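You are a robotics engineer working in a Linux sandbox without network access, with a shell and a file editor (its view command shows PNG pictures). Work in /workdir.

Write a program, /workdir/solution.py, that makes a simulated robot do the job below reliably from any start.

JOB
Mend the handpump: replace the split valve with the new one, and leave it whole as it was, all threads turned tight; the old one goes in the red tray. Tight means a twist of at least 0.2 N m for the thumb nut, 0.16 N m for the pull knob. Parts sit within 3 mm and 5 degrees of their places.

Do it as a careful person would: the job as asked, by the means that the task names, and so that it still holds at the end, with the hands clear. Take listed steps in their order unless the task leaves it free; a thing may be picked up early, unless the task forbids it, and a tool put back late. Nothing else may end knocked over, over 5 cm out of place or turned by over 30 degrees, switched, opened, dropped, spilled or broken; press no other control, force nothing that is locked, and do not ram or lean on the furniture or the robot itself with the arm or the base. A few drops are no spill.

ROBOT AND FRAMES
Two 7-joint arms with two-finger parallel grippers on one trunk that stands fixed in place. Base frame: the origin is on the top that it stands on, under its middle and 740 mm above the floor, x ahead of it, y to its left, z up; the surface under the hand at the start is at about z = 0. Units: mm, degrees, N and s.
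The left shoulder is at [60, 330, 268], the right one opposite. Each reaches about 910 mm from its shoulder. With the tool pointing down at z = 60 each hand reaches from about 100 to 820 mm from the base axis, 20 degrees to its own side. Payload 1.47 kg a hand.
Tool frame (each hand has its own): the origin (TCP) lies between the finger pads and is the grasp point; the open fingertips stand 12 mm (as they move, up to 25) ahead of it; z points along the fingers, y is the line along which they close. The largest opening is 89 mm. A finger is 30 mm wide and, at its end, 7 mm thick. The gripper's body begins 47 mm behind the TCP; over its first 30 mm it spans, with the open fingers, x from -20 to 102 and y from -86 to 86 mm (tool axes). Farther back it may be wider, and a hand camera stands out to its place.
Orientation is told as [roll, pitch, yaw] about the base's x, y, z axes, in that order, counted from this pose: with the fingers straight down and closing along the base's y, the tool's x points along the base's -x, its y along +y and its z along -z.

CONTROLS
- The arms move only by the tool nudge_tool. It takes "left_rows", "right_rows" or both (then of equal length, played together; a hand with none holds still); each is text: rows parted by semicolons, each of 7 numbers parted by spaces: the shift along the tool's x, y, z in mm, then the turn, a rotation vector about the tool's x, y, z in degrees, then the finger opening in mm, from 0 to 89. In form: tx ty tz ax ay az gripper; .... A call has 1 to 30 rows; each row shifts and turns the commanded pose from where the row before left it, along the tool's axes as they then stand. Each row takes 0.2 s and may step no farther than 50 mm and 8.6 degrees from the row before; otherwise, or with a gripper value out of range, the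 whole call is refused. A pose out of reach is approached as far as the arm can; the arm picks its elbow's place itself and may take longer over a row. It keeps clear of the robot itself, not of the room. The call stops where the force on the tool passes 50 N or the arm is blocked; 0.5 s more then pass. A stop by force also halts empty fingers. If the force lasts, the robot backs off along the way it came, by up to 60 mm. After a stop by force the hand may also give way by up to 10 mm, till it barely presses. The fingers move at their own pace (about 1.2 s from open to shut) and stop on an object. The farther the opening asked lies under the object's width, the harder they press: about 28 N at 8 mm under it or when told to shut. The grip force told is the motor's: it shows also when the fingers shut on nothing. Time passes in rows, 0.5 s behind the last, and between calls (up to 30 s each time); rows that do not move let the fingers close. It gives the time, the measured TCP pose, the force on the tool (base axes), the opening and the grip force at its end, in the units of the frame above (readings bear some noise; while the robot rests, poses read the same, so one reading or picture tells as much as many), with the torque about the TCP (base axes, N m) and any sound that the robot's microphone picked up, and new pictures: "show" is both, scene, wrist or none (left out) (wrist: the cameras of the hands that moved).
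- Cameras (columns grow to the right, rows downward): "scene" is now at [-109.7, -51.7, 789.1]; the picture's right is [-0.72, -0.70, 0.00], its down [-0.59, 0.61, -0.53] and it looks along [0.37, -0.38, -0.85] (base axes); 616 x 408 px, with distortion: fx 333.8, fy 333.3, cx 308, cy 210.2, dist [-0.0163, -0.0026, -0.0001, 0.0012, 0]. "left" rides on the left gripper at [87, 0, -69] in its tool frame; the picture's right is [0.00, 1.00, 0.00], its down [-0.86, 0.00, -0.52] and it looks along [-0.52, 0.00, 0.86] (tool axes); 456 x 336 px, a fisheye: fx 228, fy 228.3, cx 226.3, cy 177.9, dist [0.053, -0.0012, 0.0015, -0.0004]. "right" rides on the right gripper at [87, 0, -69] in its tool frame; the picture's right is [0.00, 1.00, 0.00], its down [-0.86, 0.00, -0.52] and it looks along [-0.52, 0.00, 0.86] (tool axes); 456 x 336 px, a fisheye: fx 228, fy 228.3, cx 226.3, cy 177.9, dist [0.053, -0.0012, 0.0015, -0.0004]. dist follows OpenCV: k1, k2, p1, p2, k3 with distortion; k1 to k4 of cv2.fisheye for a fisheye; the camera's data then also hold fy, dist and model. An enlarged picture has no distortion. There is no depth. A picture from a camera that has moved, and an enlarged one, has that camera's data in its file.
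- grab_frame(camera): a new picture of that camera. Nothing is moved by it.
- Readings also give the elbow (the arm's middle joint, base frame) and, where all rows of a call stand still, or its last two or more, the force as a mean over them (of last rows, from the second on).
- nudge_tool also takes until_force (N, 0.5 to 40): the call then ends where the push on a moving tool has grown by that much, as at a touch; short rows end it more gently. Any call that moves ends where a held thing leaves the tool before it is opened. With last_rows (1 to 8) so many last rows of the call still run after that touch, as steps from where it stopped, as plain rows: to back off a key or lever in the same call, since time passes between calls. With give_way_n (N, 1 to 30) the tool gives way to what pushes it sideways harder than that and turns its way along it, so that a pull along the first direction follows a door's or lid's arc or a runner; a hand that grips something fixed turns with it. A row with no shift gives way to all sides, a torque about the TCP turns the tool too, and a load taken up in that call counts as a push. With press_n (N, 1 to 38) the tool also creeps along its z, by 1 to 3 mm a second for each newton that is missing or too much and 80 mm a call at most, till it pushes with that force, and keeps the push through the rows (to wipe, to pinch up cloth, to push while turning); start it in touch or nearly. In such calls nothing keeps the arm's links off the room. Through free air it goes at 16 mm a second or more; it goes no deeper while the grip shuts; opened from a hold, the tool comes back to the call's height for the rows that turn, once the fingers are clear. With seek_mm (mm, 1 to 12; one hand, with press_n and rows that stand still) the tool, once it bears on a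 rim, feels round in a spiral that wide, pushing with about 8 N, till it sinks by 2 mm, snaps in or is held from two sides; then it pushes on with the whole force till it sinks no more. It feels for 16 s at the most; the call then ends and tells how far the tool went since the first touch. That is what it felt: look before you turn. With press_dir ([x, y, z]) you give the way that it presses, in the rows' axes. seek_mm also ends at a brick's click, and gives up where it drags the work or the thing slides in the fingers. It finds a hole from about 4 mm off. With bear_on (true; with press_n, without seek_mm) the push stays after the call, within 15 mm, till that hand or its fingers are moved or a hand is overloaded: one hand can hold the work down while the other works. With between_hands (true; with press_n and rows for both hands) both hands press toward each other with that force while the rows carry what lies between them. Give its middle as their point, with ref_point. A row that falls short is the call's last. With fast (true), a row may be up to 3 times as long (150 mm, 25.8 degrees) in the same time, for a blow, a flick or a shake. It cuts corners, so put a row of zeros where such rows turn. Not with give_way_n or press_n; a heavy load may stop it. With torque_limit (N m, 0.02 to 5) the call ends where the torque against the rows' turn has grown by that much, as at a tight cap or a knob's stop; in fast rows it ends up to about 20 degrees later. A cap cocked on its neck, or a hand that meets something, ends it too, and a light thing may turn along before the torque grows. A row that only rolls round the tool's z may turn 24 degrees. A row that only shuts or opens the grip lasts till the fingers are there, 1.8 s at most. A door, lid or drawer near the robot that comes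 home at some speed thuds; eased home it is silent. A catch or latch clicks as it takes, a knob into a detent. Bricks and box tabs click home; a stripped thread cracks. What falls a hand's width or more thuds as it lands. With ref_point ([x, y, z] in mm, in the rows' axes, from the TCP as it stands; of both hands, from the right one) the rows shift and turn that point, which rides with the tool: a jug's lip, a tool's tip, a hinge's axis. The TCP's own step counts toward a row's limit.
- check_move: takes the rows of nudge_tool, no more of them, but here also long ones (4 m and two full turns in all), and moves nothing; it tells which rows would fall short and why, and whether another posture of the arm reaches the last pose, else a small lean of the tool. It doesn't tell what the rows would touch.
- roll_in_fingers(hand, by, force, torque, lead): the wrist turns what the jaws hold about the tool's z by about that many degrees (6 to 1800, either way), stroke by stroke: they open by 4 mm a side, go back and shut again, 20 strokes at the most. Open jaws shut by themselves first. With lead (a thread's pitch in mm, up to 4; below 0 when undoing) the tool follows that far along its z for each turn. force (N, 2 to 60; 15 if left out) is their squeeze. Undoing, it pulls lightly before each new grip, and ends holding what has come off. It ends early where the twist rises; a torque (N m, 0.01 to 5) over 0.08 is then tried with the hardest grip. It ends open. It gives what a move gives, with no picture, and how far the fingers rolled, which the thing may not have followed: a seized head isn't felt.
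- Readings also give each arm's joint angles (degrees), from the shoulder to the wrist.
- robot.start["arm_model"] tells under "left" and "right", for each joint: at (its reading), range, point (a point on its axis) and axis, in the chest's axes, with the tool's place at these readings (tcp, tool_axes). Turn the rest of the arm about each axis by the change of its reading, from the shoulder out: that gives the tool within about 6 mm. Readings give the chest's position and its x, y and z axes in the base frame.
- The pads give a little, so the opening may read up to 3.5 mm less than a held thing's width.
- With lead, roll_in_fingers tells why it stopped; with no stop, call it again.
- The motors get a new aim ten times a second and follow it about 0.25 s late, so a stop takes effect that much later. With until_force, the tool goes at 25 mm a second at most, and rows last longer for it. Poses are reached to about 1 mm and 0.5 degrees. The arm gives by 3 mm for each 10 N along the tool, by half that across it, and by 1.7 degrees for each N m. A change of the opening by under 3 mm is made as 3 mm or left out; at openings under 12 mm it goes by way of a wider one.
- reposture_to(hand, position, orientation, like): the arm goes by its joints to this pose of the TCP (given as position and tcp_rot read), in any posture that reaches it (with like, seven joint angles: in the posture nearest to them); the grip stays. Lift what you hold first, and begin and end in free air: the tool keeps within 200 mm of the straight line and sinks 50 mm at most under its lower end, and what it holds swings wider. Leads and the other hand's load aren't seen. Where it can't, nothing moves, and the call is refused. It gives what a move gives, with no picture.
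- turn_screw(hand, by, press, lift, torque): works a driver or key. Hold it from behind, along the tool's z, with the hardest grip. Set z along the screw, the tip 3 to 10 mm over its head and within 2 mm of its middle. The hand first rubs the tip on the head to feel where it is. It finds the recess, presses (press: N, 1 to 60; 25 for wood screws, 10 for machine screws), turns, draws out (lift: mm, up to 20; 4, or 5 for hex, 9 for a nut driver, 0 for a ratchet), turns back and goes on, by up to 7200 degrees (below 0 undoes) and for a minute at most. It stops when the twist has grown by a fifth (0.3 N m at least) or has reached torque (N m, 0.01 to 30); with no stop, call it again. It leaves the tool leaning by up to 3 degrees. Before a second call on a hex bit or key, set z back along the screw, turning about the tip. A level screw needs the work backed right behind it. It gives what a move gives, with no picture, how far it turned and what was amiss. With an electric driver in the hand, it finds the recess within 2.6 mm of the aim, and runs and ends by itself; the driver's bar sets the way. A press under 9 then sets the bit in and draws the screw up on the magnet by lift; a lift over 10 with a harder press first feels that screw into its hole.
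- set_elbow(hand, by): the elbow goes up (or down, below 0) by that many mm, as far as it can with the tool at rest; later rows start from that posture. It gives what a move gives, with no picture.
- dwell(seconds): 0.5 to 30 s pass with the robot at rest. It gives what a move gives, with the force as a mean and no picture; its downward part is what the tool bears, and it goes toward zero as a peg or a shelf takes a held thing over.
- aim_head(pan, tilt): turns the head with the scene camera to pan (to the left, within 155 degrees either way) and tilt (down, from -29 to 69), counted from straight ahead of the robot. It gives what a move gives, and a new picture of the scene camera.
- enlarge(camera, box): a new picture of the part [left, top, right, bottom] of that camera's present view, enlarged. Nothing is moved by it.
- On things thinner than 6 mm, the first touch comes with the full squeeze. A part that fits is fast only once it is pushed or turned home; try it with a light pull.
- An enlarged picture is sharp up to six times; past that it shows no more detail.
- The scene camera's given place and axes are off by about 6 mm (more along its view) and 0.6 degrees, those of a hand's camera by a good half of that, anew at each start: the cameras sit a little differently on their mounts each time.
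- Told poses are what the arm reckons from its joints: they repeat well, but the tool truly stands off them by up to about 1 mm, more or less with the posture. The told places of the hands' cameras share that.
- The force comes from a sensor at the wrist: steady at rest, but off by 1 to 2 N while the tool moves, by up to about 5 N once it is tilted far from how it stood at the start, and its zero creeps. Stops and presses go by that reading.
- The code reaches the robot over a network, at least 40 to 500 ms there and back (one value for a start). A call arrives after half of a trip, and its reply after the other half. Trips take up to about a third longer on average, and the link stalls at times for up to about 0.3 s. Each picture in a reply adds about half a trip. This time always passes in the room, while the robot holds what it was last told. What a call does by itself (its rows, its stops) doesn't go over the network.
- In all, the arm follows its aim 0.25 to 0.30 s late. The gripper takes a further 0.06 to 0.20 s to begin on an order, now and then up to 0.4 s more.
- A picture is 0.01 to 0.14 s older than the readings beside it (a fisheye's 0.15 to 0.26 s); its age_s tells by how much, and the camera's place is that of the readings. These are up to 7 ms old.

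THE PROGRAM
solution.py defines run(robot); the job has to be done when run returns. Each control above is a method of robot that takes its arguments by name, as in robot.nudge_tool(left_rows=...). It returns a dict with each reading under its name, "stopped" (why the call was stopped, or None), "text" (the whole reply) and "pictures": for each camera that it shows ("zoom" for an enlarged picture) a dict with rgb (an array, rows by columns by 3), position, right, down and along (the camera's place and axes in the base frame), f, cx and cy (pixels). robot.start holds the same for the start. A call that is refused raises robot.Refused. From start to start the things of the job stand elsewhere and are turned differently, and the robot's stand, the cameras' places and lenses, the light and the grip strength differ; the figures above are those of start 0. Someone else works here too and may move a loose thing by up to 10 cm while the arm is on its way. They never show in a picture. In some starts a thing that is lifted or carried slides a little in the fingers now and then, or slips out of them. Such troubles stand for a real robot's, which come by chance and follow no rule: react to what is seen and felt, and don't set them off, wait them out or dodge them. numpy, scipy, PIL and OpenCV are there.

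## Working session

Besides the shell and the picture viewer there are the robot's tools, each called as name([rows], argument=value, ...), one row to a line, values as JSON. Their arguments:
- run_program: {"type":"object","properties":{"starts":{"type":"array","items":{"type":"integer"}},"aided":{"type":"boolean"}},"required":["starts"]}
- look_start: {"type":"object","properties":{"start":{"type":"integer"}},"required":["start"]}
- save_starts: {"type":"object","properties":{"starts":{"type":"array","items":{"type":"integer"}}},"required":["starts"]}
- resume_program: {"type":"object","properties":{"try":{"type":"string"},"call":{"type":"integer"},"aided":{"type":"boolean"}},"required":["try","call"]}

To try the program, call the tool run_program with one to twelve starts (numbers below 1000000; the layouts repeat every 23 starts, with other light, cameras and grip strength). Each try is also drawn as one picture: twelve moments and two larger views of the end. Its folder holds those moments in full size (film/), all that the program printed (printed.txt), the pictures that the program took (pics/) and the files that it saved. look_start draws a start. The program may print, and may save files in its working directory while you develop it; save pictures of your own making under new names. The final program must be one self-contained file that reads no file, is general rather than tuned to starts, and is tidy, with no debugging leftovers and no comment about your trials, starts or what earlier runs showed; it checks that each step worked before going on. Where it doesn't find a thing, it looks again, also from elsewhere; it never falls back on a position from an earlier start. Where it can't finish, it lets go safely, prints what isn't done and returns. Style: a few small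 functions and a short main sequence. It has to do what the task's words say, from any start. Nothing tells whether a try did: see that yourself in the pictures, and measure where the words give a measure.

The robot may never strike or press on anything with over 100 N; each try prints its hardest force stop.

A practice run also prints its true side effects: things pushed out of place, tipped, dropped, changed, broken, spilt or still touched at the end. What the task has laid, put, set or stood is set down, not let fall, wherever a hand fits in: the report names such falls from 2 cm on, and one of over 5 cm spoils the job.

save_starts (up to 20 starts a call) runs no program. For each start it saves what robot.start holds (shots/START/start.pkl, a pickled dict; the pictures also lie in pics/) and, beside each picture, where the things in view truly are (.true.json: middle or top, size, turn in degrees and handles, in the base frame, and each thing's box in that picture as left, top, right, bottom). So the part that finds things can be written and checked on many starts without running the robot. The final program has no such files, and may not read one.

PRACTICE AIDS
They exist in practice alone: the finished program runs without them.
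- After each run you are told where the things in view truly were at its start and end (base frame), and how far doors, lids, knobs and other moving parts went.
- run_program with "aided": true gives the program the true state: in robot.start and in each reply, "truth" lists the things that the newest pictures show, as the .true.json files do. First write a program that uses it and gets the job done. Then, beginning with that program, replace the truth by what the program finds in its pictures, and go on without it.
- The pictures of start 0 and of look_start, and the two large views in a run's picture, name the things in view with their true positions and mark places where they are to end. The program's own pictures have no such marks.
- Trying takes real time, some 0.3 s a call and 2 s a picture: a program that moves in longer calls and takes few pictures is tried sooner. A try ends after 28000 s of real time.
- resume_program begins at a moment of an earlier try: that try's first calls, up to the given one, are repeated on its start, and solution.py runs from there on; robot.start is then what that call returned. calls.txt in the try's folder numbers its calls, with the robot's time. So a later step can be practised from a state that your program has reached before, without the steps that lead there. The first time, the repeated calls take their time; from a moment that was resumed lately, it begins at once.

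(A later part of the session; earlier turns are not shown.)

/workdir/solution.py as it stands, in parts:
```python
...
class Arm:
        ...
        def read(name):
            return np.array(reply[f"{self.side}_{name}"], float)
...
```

View /workdir/runs/056_start247/film.png

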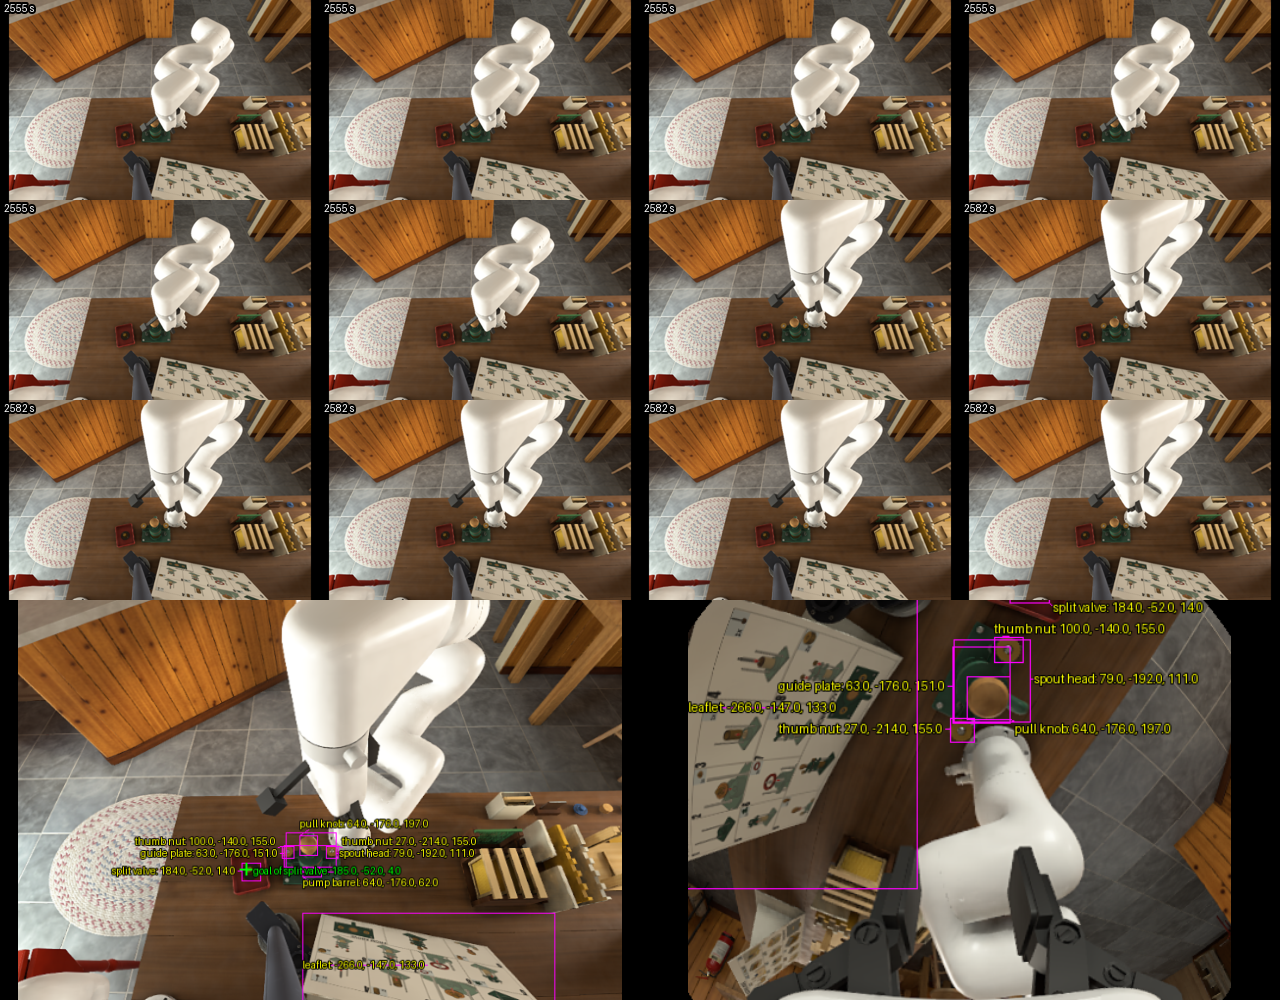

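```bash
cd /workdir; cp -r src dev/src_057; cat src/*.py > solution.py; python3 -m pyflakes solution.py 2>&1 | head; python3 -c "import ast;ast.parse(open('solution.py').read());print('ok')"; awk 'length>128' solution.py; grep -n "open(\|pickle\|truth\|import os\|time\." solution.py; wc -l solution.py; grep -n "def bear_on" -A16 solution.py
```

```text
python3.13: No module named pyflakes
ok
1131 solution.py
1051:    def bear_on(self, nut, twist):
1052-        """One stroke toward the twist. Jaws that slide off a corner of the nut bear on its next flat within 45 degrees."""
1053-        stopped = self.stroke(nut, -1, 4, 0.8 * twist + 0.04)
1054-        turned = wrap(self.pump.yaw + nut.grips[0] + nut.sweep - self.arm.aim[3])
1055-        return self.wind(twist, max(8 * stopped, 45 - turned))
1056-
1057-    def tighten(self, nut, twist):
1058-        self.gauge(nut)
1059-        tight = any(self.bear_on(nut, twist) for _ in range(400 // nut.sweep))
1060-        self.arm.jaws(nut.gap)
1061-        self.arm.play(self.arm.line(self.seat_pose(nut, nut.place[2]), 15))
1062-        require(tight and abs(nut.place[2] - NUT_HOME) < 2.5, f"the {nut.name} does not get tight in its place")
1063-
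1064-    # ---- steps and their upsets
1065-
1066-    def shift(self, part, put):
1067-        if self.held and (self.held is not part or self.arm is self.helper or put not in (self.park, self.discard)):
```

run_program(starts=[400,401,402,403,404,405,406,407,408,409,410,411])

```text
start 400: the program ran to its end; ended at 1557 s after 793 calls; force stops 0; side effects: none; picture: runs/057_start400/film.png
truly, at the start (base frame, mm): new valve middle [267.0, -523.0, 10.0], turned -179.0 degrees; pump barrel middle [177.0, -205.0, 62.0], turned -45.0 degrees; spout head middle [161.0, -220.0, 111.0], turned -45.0 degrees; red gasket middle [177.0, -205.0, 136.0], turned -45.0 degrees; guide plate middle [177.0, -205.0, 151.0], turned -45.0 degrees; thumb nut middle [140.0, -168.0, 155.0], turned -45.0 degrees; thumb nut middle [214.0, -242.0, 155.0], turned -45.0 degrees; pull knob middle [177.0, -205.0, 197.0], turned -45.0 degrees; red tray top [286.0, -334.0, 4.0], turned -157.0 degrees; leaflet middle [222.0, 43.0, 133.0], turned -48.0 degrees; red tray middle [286.0, -334.0, 12.0], turned -157.0 degrees
truly, at the end (base frame, mm): new valve middle [177.0, -204.0, 34.0], turned -45.0 degrees; pump barrel middle [177.0, -204.0, 62.0], turned -45.0 degrees; spout head middle [162.0, -220.0, 111.0], turned -45.0 degrees; red gasket middle [177.0, -205.0, 136.0], turned -45.0 degrees; guide plate middle [177.0, -204.0, 151.0], turned -45.0 degrees; thumb nut middle [140.0, -168.0, 155.0], turned 38.0 degrees; thumb nut middle [214.0, -242.0, 155.0], turned -60.0 degrees; pull knob middle [177.0, -204.0, 197.0], turned -45.0 degrees; split valve middle [287.0, -333.0, 14.0], turned -33.0 degrees; red tray top [286.0, -334.0, 4.0], turned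 -157.0 degrees; leaflet middle [222.0, 43.0, 133.0], turned -48.0 degrees
The pump is mended.

start 401: the program ran to its end; ended at 1512 s after 802 calls; force stops 0; side effects: none; picture: runs/057_start401/film.png
truly, at the start (base frame, mm): new valve middle [221.0, -476.0, 10.0], turned 9.0 degrees; pump barrel middle [247.0, -276.0, 62.0], turned -45.0 degrees; spout head middle [232.0, -291.0, 111.0], turned -45.0 degrees; red gasket middle [247.0, -276.0, 136.0], turned -45.0 degrees; guide plate middle [247.0, -276.0, 151.0], turned -45.0 degrees; thumb nut middle [211.0, -239.0, 155.0], turned -45.0 degrees; thumb nut middle [284.0, -313.0, 155.0], turned -45.0 degrees; pull knob middle [247.0, -276.0, 197.0], turned -45.0 degrees; red tray top [474.0, -474.0, 4.0], turned -45.0 degrees; leaflet middle [252.0, -3.0, 133.0], turned -39.0 degrees
truly, at the end (base frame, mm): new valve middle [248.0, -276.0, 34.0], turned -47.0 degrees; pump barrel middle [248.0, -276.0, 62.0], turned -45.0 degrees; spout head middle [232.0, -291.0, 111.0], turned -45.0 degrees; red gasket middle [248.0, -275.0, 136.0], turned -45.0 degrees; guide plate middle [248.0, -275.0, 151.0], turned -45.0 degrees; thumb nut middle [211.0, -239.0, 155.0], turned 25.0 degrees; thumb nut middle [284.0, -313.0, 155.0], turned -48.0 degrees; pull knob middle [248.0, -275.0, 197.0], turned -44.0 degrees; split valve middle [473.0, -473.0, 14.0], turned -53.0 degrees; red tray top [474.0, -474.0, 4.0], turned -45.0 degrees; leaflet middle [252.0, -3.0, 133.0], turned -39.0 degrees
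The pump is mended.

start 402: the program ran to its end; ended at 1586 s after 1394 calls; force stops 0; side effects: lift nut on the floor; picture: runs/057_start402/film.png
truly, at the start (base frame, mm): new valve middle [421.0, 56.0, 10.0], turned -3.0 degrees; pump barrel middle [134.0, -35.0, 62.0], turned 45.0 degrees; spout head middle [150.0, -51.0, 111.0], turned 45.0 degrees; red gasket middle [134.0, -35.0, 136.0], turned 45.0 degrees; guide plate middle [134.0, -35.0, 151.0], turned 45.0 degrees; thumb nut middle [98.0, -72.0, 155.0], turned 45.0 degrees; thumb nut middle [171.0, 1.0, 155.0], turned 45.0 degrees; pull knob middle [134.0, -35.0, 197.0], turned 45.0 degrees; red tray top [262.0, 96.0, 4.0], turned -163.0 degrees
truly, at the end (base frame, mm): pump barrel middle [135.0, -35.0, 62.0], turned 45.0 degrees; spout head middle [150.0, -50.0, 111.0], turned 45.0 degrees; guide plate middle [135.0, -35.0, 151.0], turned 44.0 degrees; thumb nut middle [1021.0, -279.0, -732.0], turned 23.0 degrees; thumb nut middle [397.0, 172.0, 8.0], turned 97.0 degrees; pull knob middle [135.0, -35.0, 197.0], turned 45.0 degrees; split valve middle [262.0, 95.0, 14.0], turned 27.0 degrees; red tray top [262.0, 96.0, 4.0], turned -163.0 degrees
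run down the second nut: the arm was stopped: stopped in row 14 (right hand): the held thing left the tool; the commanded pose is now the measured one
run down the second nut: the second thumb nut is not seen
run down the second nut: the second thumb nut is not seen
run down the second nut: the second thumb nut is not seen
run down the second nut: the second thumb nut is not seen
run down the second nut: the second thumb nut is not seen
run down the second nut: the second thumb nut is not seen
run down the second nut: the second thumb nut is not seen
Not done: run down the second nut; run down the first nut; make the first nut snug; tighten the second nut; tighten the first nut; try the second nut again

start 403: the program ran to its end; ended at 1537 s after 772 calls; force stops 0; side effects: none; picture: runs/057_start403/film.png
truly, at the start (base frame, mm): new valve middle [13.0, -121.0, 10.0], turned -3.0 degrees; pump barrel middle [180.0, 30.0, 62.0], turned -90.0 degrees; spout head middle [158.0, 30.0, 111.0], turned -90.0 degrees; red gasket middle [180.0, 30.0, 136.0], turned -90.0 degrees; guide plate middle [180.0, 30.0, 151.0], turned -90.0 degrees; thumb nut middle [180.0, 82.0, 155.0], turned -90.0 degrees; thumb nut middle [180.0, -22.0, 155.0], turned -90.0 degrees; pull knob middle [180.0, 30.0, 197.0], turned -90.0 degrees; red tray top [120.0, -191.0, 4.0], turned 76.0 degrees; leaflet middle [462.0, 278.0, 133.0], turned -86.0 degrees
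truly, at the end (base frame, mm): new valve middle [181.0, 30.0, 34.0], turned -90.0 degrees; pump barrel middle [180.0, 31.0, 62.0], turned -90.0 degrees; spout head middle [159.0, 30.0, 111.0], turned -90.0 degrees; red gasket middle [181.0, 30.0, 136.0], turned -90.0 degrees; guide plate middle [181.0, 30.0, 151.0], turned -90.0 degrees; thumb nut middle [180.0, 82.0, 155.0], turned -58.0 degrees; thumb nut middle [180.0, -22.0, 155.0], turned -96.0 degrees; pull knob middle [180.0, 30.0, 197.0], turned -90.0 degrees; split valve middle [117.0, -196.0, 14.0], turned -88.0 degrees; red tray top [120.0, -191.0, 4.0], turned 76.0 degrees; end wall middle [128.0, 651.0, 53.0], turned -90.0 degrees; feeder tub middle [6.0, 620.0, 47.0], turned 0.0 degrees; yellow front wall middle [192.0, 697.0, 53.0], turned -180.0 degrees; white long wall middle [192.0, 739.0, 53.0], turned -180.0 degrees; entrance gate middle [2.0, 760.0, 32.0], turned -90.0 degrees; queen excluder middle [108.0, 528.0, 54.0], turned 0.0 degrees
The pump is mended.

start 404: the program ran to its end; ended at 1420 s after 804 calls; force stops 0; side effects: none; picture: runs/057_start404/film.png
truly, at the start (base frame, mm): new valve middle [269.0, 119.0, 10.0], turned 121.0 degrees; pump barrel middle [120.0, -30.0, 62.0], turned 90.0 degrees; spout head middle [142.0, -30.0, 111.0], turned 90.0 degrees; red gasket middle [120.0, -30.0, 136.0], turned 90.0 degrees; guide plate middle [120.0, -30.0, 151.0], turned 90.0 degrees; thumb nut middle [120.0, -82.0, 155.0], turned 90.0 degrees; thumb nut middle [120.0, 22.0, 155.0], turned 90.0 degrees; pull knob middle [120.0, -30.0, 197.0], turned 90.0 degrees; red tray top [113.0, 123.0, 4.0], turned 72.0 degrees
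truly, at the end (base frame, mm): pump barrel middle [119.0, -30.0, 62.0], turned 90.0 degrees; pump plunger middle [119.0, -30.0, 115.0], turned 90.0 degrees; spout head middle [141.0, -30.0, 111.0], turned 90.0 degrees; red gasket middle [119.0, -30.0, 136.0], turned 90.0 degrees; guide plate middle [119.0, -30.0, 151.0], turned 90.0 degrees; thumb nut middle [120.0, -82.0, 155.0], turned 128.0 degrees; thumb nut middle [120.0, 22.0, 155.0], turned 10.0 degrees; pull knob middle [119.0, -30.0, 197.0], turned 90.0 degrees; split valve middle [114.0, 123.0, 14.0], turned 107.0 degrees; red tray top [113.0, 123.0, 4.0], turned 72.0 degrees; end wall middle [44.0, -651.0, 53.0], turned 90.0 degrees; comb frame middle [80.0, -582.0, 60.0], turned 90.0 degrees; yellow front wall middle [108.0, -697.0, 53.0], turned 0.0 degrees; white long wall middle [108.0, -739.0, 53.0], turned 0.0 degrees; comb frame middle [80.0, -546.0, 60.0], turned 90.0 degrees; end wall middle [172.0, -651.0, 53.0], turned 90.0 degrees
take off the first nut: the arm was stopped: stopped in row 6 (left hand): the held thing left the tool; the commanded pose is now the measured one
put in the new valve: the arm was stopped: stopped in row 6 (left hand): the held thing left the tool; the commanded pose is now the measured one
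The pump is mended.

start 405: the program ran to its end; ended at 1534 s after 776 calls; force stops 0; side effects: none; picture: runs/057_start405/film.png
truly, at the start (base frame, mm): new valve middle [316.0, -511.0, 10.0], turned -178.0 degrees; pump barrel middle [247.0, -276.0, 62.0], turned -45.0 degrees; spout head middle [232.0, -291.0, 111.0], turned -45.0 degrees; red gasket middle [247.0, -276.0, 136.0], turned -45.0 degrees; guide plate middle [247.0, -276.0, 151.0], turned -45.0 degrees; thumb nut middle [211.0, -239.0, 155.0], turned -45.0 degrees; thumb nut middle [284.0, -313.0, 155.0], turned -45.0 degrees; pull knob middle [247.0, -276.0, 197.0], turned -45.0 degrees; red tray top [198.0, -414.0, 4.0], turned -8.0 degrees; leaflet middle [326.0, -54.0, 133.0], turned -60.0 degrees; red tray middle [198.0, -414.0, 12.0], turned -8.0 degrees
truly, at the end (base frame, mm): new valve middle [248.0, -275.0, 34.0], turned -43.0 degrees; pump barrel middle [248.0, -275.0, 62.0], turned -50.0 degrees; spout head middle [233.0, -291.0, 111.0], turned -45.0 degrees; red gasket middle [248.0, -275.0, 136.0], turned -45.0 degrees; guide plate middle [248.0, -275.0, 151.0], turned -45.0 degrees; thumb nut middle [211.0, -239.0, 155.0], turned 10.0 degrees; thumb nut middle [284.0, -313.0, 155.0], turned -48.0 degrees; pull knob middle [248.0, -276.0, 197.0], turned -45.0 degrees; split valve middle [197.0, -410.0, 14.0], turned -111.0 degrees; red tray top [198.0, -414.0, 4.0], turned -8.0 degrees; leaflet middle [326.0, -54.0, 133.0], turned -60.0 degrees; red tray middle [198.0, -414.0, 12.0], turned -8.0 degrees
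The pump is mended.

start 406: the program ran to its end; ended at 1584 s after 811 calls; force stops 0; side effects: none; picture: runs/057_start406/film.png
truly, at the start (base frame, mm): new valve middle [297.0, -60.0, 10.0], turned 161.0 degrees; pump barrel middle [64.0, -106.0, 62.0], turned 45.0 degrees; spout head middle [79.0, -121.0, 111.0], turned 45.0 degrees; red gasket middle [64.0, -106.0, 136.0], turned 45.0 degrees; guide plate middle [64.0, -106.0, 151.0], turned 45.0 degrees; thumb nut middle [27.0, -143.0, 155.0], turned 45.0 degrees; thumb nut middle [100.0, -69.0, 155.0], turned 45.0 degrees; pull knob middle [64.0, -106.0, 197.0], turned 45.0 degrees; red tray top [262.0, 120.0, 4.0], turned 45.0 degrees
truly, at the end (base frame, mm): new valve middle [63.0, -107.0, 34.0], turned 46.0 degrees; pump barrel middle [64.0, -105.0, 62.0], turned 45.0 degrees; spout head middle [79.0, -121.0, 111.0], turned 45.0 degrees; guide plate middle [64.0, -105.0, 151.0], turned 45.0 degrees; thumb nut middle [27.0, -143.0, 155.0], turned 82.0 degrees; thumb nut middle [100.0, -69.0, 155.0], turned 33.0 degrees; pull knob middle [64.0, -105.0, 197.0], turned 44.0 degrees; split valve middle [261.0, 120.0, 14.0], turned 28.0 degrees; red tray top [262.0, 120.0, 4.0], turned 45.0 degrees; leaflet middle [-287.0, -126.0, 133.0], turned 50.0 degrees
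put in the new valve: the fingers missed the new valve
The pump is mended.

start 407: the program ran to its end; ended at 1565 s after 778 calls; force stops 0; side effects: none; picture: runs/057_start407/film.png
truly, at the start (base frame, mm): new valve middle [217.0, -511.0, 10.0], turned 43.0 degrees; pump barrel middle [247.0, -276.0, 62.0], turned -45.0 degrees; pump plunger middle [247.0, -276.0, 115.0], turned -45.0 degrees; spout head middle [232.0, -291.0, 111.0], turned -45.0 degrees; red gasket middle [247.0, -276.0, 136.0], turned -45.0 degrees; guide plate middle [247.0, -276.0, 151.0], turned -45.0 degrees; thumb nut middle [211.0, -239.0, 155.0], turned -45.0 degrees; thumb nut middle [284.0, -313.0, 155.0], turned -45.0 degrees; pull knob middle [247.0, -276.0, 197.0], turned -45.0 degrees; red tray top [332.0, -604.0, 4.0], turned -128.0 degrees; leaflet middle [318.0, -61.0, 133.0], turned -33.0 degrees
truly, at the end (base frame, mm): new valve middle [248.0, -275.0, 34.0], turned -45.0 degrees; pump barrel middle [248.0, -276.0, 62.0], turned -45.0 degrees; spout head middle [232.0, -291.0, 111.0], turned -45.0 degrees; red gasket middle [248.0, -275.0, 136.0], turned -45.0 degrees; guide plate middle [248.0, -275.0, 151.0], turned -45.0 degrees; thumb nut middle [211.0, -239.0, 155.0], turned -10.0 degrees; thumb nut middle [284.0, -313.0, 155.0], turned -49.0 degrees; pull knob middle [248.0, -275.0, 197.0], turned -45.0 degrees; split valve middle [333.0, -604.0, 14.0], turned -73.0 degrees; red tray top [332.0, -604.0, 4.0], turned -128.0 degrees; leaflet middle [318.0, -61.0, 133.0], turned -33.0 degrees
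The pump is mended.

start 408: the program ran to its end; ended at 2368 s after 1145 calls; force stops 0; side effects: none; picture: runs/057_start408/film.png
truly, at the start (base frame, mm): new valve middle [180.0, -224.0, 10.0], turned -152.0 degrees; pump barrel middle [64.0, -177.0, 62.0], turned 45.0 degrees; spout head middle [79.0, -192.0, 111.0], turned 45.0 degrees; red gasket middle [64.0, -177.0, 136.0], turned 45.0 degrees; guide plate middle [64.0, -177.0, 151.0], turned 45.0 degrees; thumb nut middle [27.0, -214.0, 155.0], turned 45.0 degrees; thumb nut middle [100.0, -140.0, 155.0], turned 45.0 degrees; pull knob middle [64.0, -177.0, 197.0], turned 45.0 degrees; red tray top [185.0, -52.0, 4.0], turned 148.0 degrees
truly, at the end (base frame, mm): new valve middle [64.0, -176.0, 33.0], turned 46.0 degrees; pump barrel middle [63.0, -176.0, 62.0], turned 45.0 degrees; spout head middle [78.0, -192.0, 111.0], turned 45.0 degrees; guide plate middle [63.0, -176.0, 151.0], turned 45.0 degrees; thumb nut middle [27.0, -214.0, 155.0], turned 53.0 degrees; thumb nut middle [100.0, -140.0, 155.0], turned 50.0 degrees; pull knob middle [63.0, -176.0, 197.0], turned 45.0 degrees; split valve middle [185.0, -51.0, 14.0], turned 8.0 degrees; red tray top [185.0, -52.0, 4.0], turned 148.0 degrees; leaflet middle [-266.0, -147.0, 133.0], turned 34.0 degrees
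put in the new valve: the fingers missed the new valve
put in the new valve: the valve is held the wrong way round
The pump is mended.

start 409: the program ran to its end; ended at 1477 s after 795 calls; force stops 0; side effects: none; picture: runs/057_start409/film.png
truly, at the start (base frame, mm): new valve middle [320.0, 203.0, 10.0], turned -9.0 degrees; pump barrel middle [120.0, -30.0, 62.0], turned 90.0 degrees; spout head middle [142.0, -30.0, 111.0], turned 90.0 degrees; red gasket middle [120.0, -30.0, 136.0], turned 90.0 degrees; guide plate middle [120.0, -30.0, 151.0], turned 90.0 degrees; thumb nut middle [120.0, -82.0, 155.0], turned 90.0 degrees; thumb nut middle [120.0, 22.0, 155.0], turned 90.0 degrees; pull knob middle [120.0, -30.0, 197.0], turned 90.0 degrees; red tray top [144.0, 121.0, 4.0], turned 180.0 degrees
truly, at the end (base frame, mm): pump barrel middle [120.0, -31.0, 62.0], turned 89.0 degrees; spout head middle [141.0, -30.0, 111.0], turned 90.0 degrees; guide plate middle [119.0, -30.0, 151.0], turned 90.0 degrees; thumb nut middle [120.0, -82.0, 155.0], turned 125.0 degrees; thumb nut middle [120.0, 22.0, 155.0], turned 81.0 degrees; pull knob middle [119.0, -30.0, 197.0], turned 89.0 degrees; split valve middle [143.0, 120.0, 14.0], turned -173.0 degrees; red tray top [144.0, 121.0, 4.0], turned 180.0 degrees; end wall middle [44.0, -651.0, 53.0], turned 90.0 degrees; comb frame middle [80.0, -582.0, 60.0], turned 90.0 degrees; yellow front wall middle [108.0, -697.0, 53.0], turned 0.0 degrees; white long wall middle [108.0, -739.0, 53.0], turned 0.0 degrees; comb frame middle [80.0, -546.0, 60.0], turned 90.0 degrees; end wall middle [172.0, -651.0, 53.0], turned 90.0 degrees; comb frame middle [80.0, -510.0, 60.0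], turned 90.0 degrees; comb frame middle [80.0, -474.0, 60.0], turned 90.0 degrees
The pump is mended.

start 410: the program ran to its end; ended at 1812 s after 807 calls; force stops 0; side effects: none; picture: runs/057_start410/film.png
truly, at the start (base frame, mm): new valve middle [187.0, 14.0, 10.0], turned -152.0 degrees; pump barrel middle [64.0, -106.0, 62.0], turned 45.0 degrees; spout head middle [79.0, -121.0, 111.0], turned 45.0 degrees; red gasket middle [64.0, -106.0, 136.0], turned 45.0 degrees; guide plate middle [64.0, -106.0, 151.0], turned 45.0 degrees; thumb nut middle [27.0, -143.0, 155.0], turned 45.0 degrees; thumb nut middle [100.0, -69.0, 155.0], turned 45.0 degrees; pull knob middle [64.0, -106.0, 197.0], turned 45.0 degrees; red tray top [405.0, -23.0, 4.0], turned -133.0 degrees; red tray middle [405.0, -23.0, 12.0], turned -133.0 degrees
truly, at the end (base frame, mm): new valve middle [63.0, -107.0, 34.0], turned 46.0 degrees; pump barrel middle [63.0, -107.0, 62.0], turned 45.0 degrees; spout head middle [79.0, -121.0, 111.0], turned 45.0 degrees; guide plate middle [63.0, -105.0, 151.0], turned 45.0 degrees; thumb nut middle [27.0, -143.0, 155.0], turned 121.0 degrees; thumb nut middle [100.0, -69.0, 155.0], turned 27.0 degrees; pull knob middle [64.0, -105.0, 197.0], turned 45.0 degrees; split valve middle [405.0, -23.0, 14.0], turned 7.0 degrees; red tray top [405.0, -23.0, 4.0], turned -133.0 degrees
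The pump is mended.

start 411: the program ran to its end; ended at 1464 s after 776 calls; force stops 0; side effects: none; picture: runs/057_start411/film.png
truly, at the start (base frame, mm): new valve middle [227.0, -39.0, 10.0], turned -136.0 degrees; pump barrel middle [120.0, -30.0, 62.0], turned 90.0 degrees; spout head middle [142.0, -30.0, 111.0], turned 90.0 degrees; red gasket middle [120.0, -30.0, 136.0], turned 90.0 degrees; guide plate middle [120.0, -30.0, 151.0], turned 90.0 degrees; thumb nut middle [120.0, -82.0, 155.0], turned 90.0 degrees; thumb nut middle [120.0, 22.0, 155.0], turned 90.0 degrees; pull knob middle [120.0, -30.0, 197.0], turned 90.0 degrees; red tray top [126.0, 138.0, 4.0], turned -41.0 degrees
truly, at the end (base frame, mm): pump barrel middle [120.0, -30.0, 62.0], turned 89.0 degrees; spout head middle [141.0, -30.0, 111.0], turned 90.0 degrees; red gasket middle [119.0, -30.0, 136.0], turned 90.0 degrees; guide plate middle [119.0, -30.0, 151.0], turned 90.0 degrees; thumb nut middle [120.0, -82.0, 155.0], turned 136.0 degrees; thumb nut middle [120.0, 22.0, 155.0], turned 71.0 degrees; pull knob middle [119.0, -29.0, 197.0], turned 90.0 degrees; split valve middle [120.0, 131.0, 14.0], turned 107.0 degrees; red tray top [126.0, 138.0, 4.0], turned -41.0 degrees; end wall middle [44.0, -651.0, 53.0], turned 90.0 degrees; comb frame middle [80.0, -582.0, 60.0], turned 90.0 degrees; yellow front wall middle [108.0, -697.0, 53.0], turned 0.0 degrees; white long wall middle [108.0, -739.0, 53.0], turned 0.0 degrees; comb frame middle [80.0, -546.0, 60.0], turned 90.0 degrees; end wall middle [172.0, -651.0, 53.0], turned 90.0 degrees; comb frame middle [80.0, -510.0, 60.0], turned 90.0 degrees
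The pump is mended.
```

View /workdir/runs/057_start402/film.png

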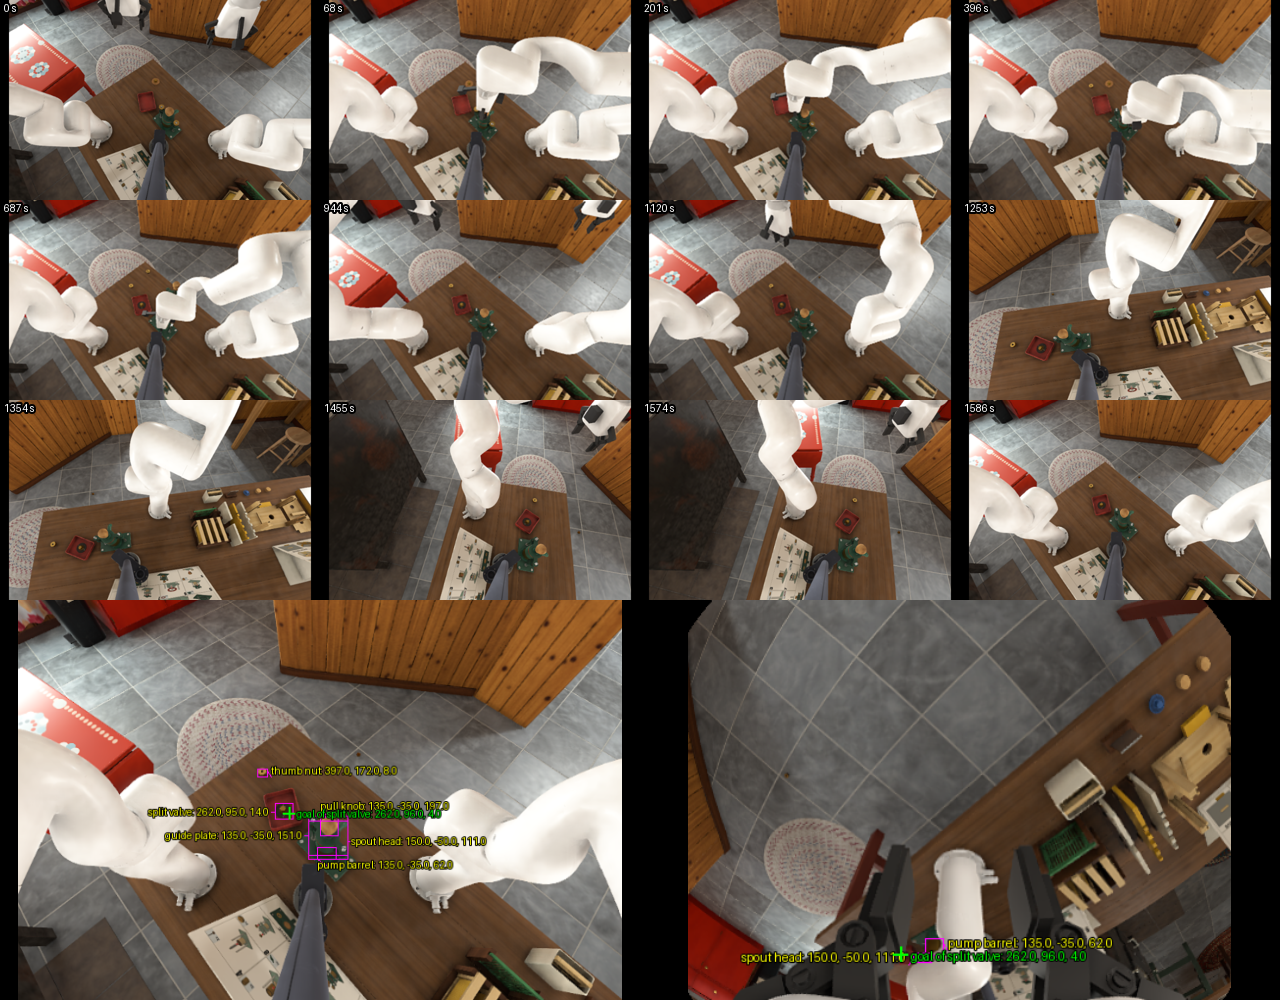

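```bash
cd /workdir; ls runs/057_start402/ runs/057_start402/pics | head -80; grep -n "left the tool" -B12 -A12 runs/057_start402/calls.txt | cut -c1-200 | head -60; cat runs/057_start402/printed.txt | head -20
```

```text
runs/057_start402/:
calls.txt
film
film.png
pics
printed.txt
solution.py

runs/057_start402/pics:
000_left.json
000_left.png
000_right.json
000_right.png
000_scene.json
000_scene.png
006_left.json
006_left.png
009_left.json
009_left.png
013_right.json
013_right.png
015_right.json
015_right.png
018_right.json
018_right.png
020_right.json
020_right.png
024_right.json
024_right.png
025_scene.json
025_scene.png
026_scene.json
026_scene.png
027_scene.json
027_scene.png
039_right.json
039_right.png
040_zoom.json
040_zoom.png
044_right.json
044_right.png
045_zoom.json
045_zoom.png
050_right.json
050_right.png
051_zoom.json
051_zoom.png
078_right.json
078_right.png
079_zoom.json
079_zoom.png
1076_right.json
1076_right.png
1077_zoom.json
1077_zoom.png
1083_left.json
1083_left.png
1086_left.json
1086_left.png
1089_right.json
1089_right.png
1091_right.json
1091_right.png
1093_right.json
1093_right.png
1095_right.json
1095_right.png
1098_right.json
1098_right.png
1099_scene.json
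1099_scene.png
1100_scene.json
1100_scene.png
1101_scene.json
1101_scene.png
1111_right.json
1111_right.png
1112_zoom.json
1112_zoom.png
1116_right.json
run down the second nut: the arm was stopped: stopped in row 14 (right hand): the held thing left the tool; the commanded pose is now the measured one
run down the second nut: the second thumb nut is not seen
run down the second nut: the second thumb nut is not seen
run down the second nut: the second thumb nut is not seen
run down the second nut: the second thumb nut is not seen
run down the second nut: the second thumb nut is not seen
run down the second nut: the second thumb nut is not seen
run down the second nut: the second thumb nut is not seen
Not done: run down the second nut; run down the first nut; make the first nut snug; tighten the second nut; tighten the first nut; try the second nut again
```

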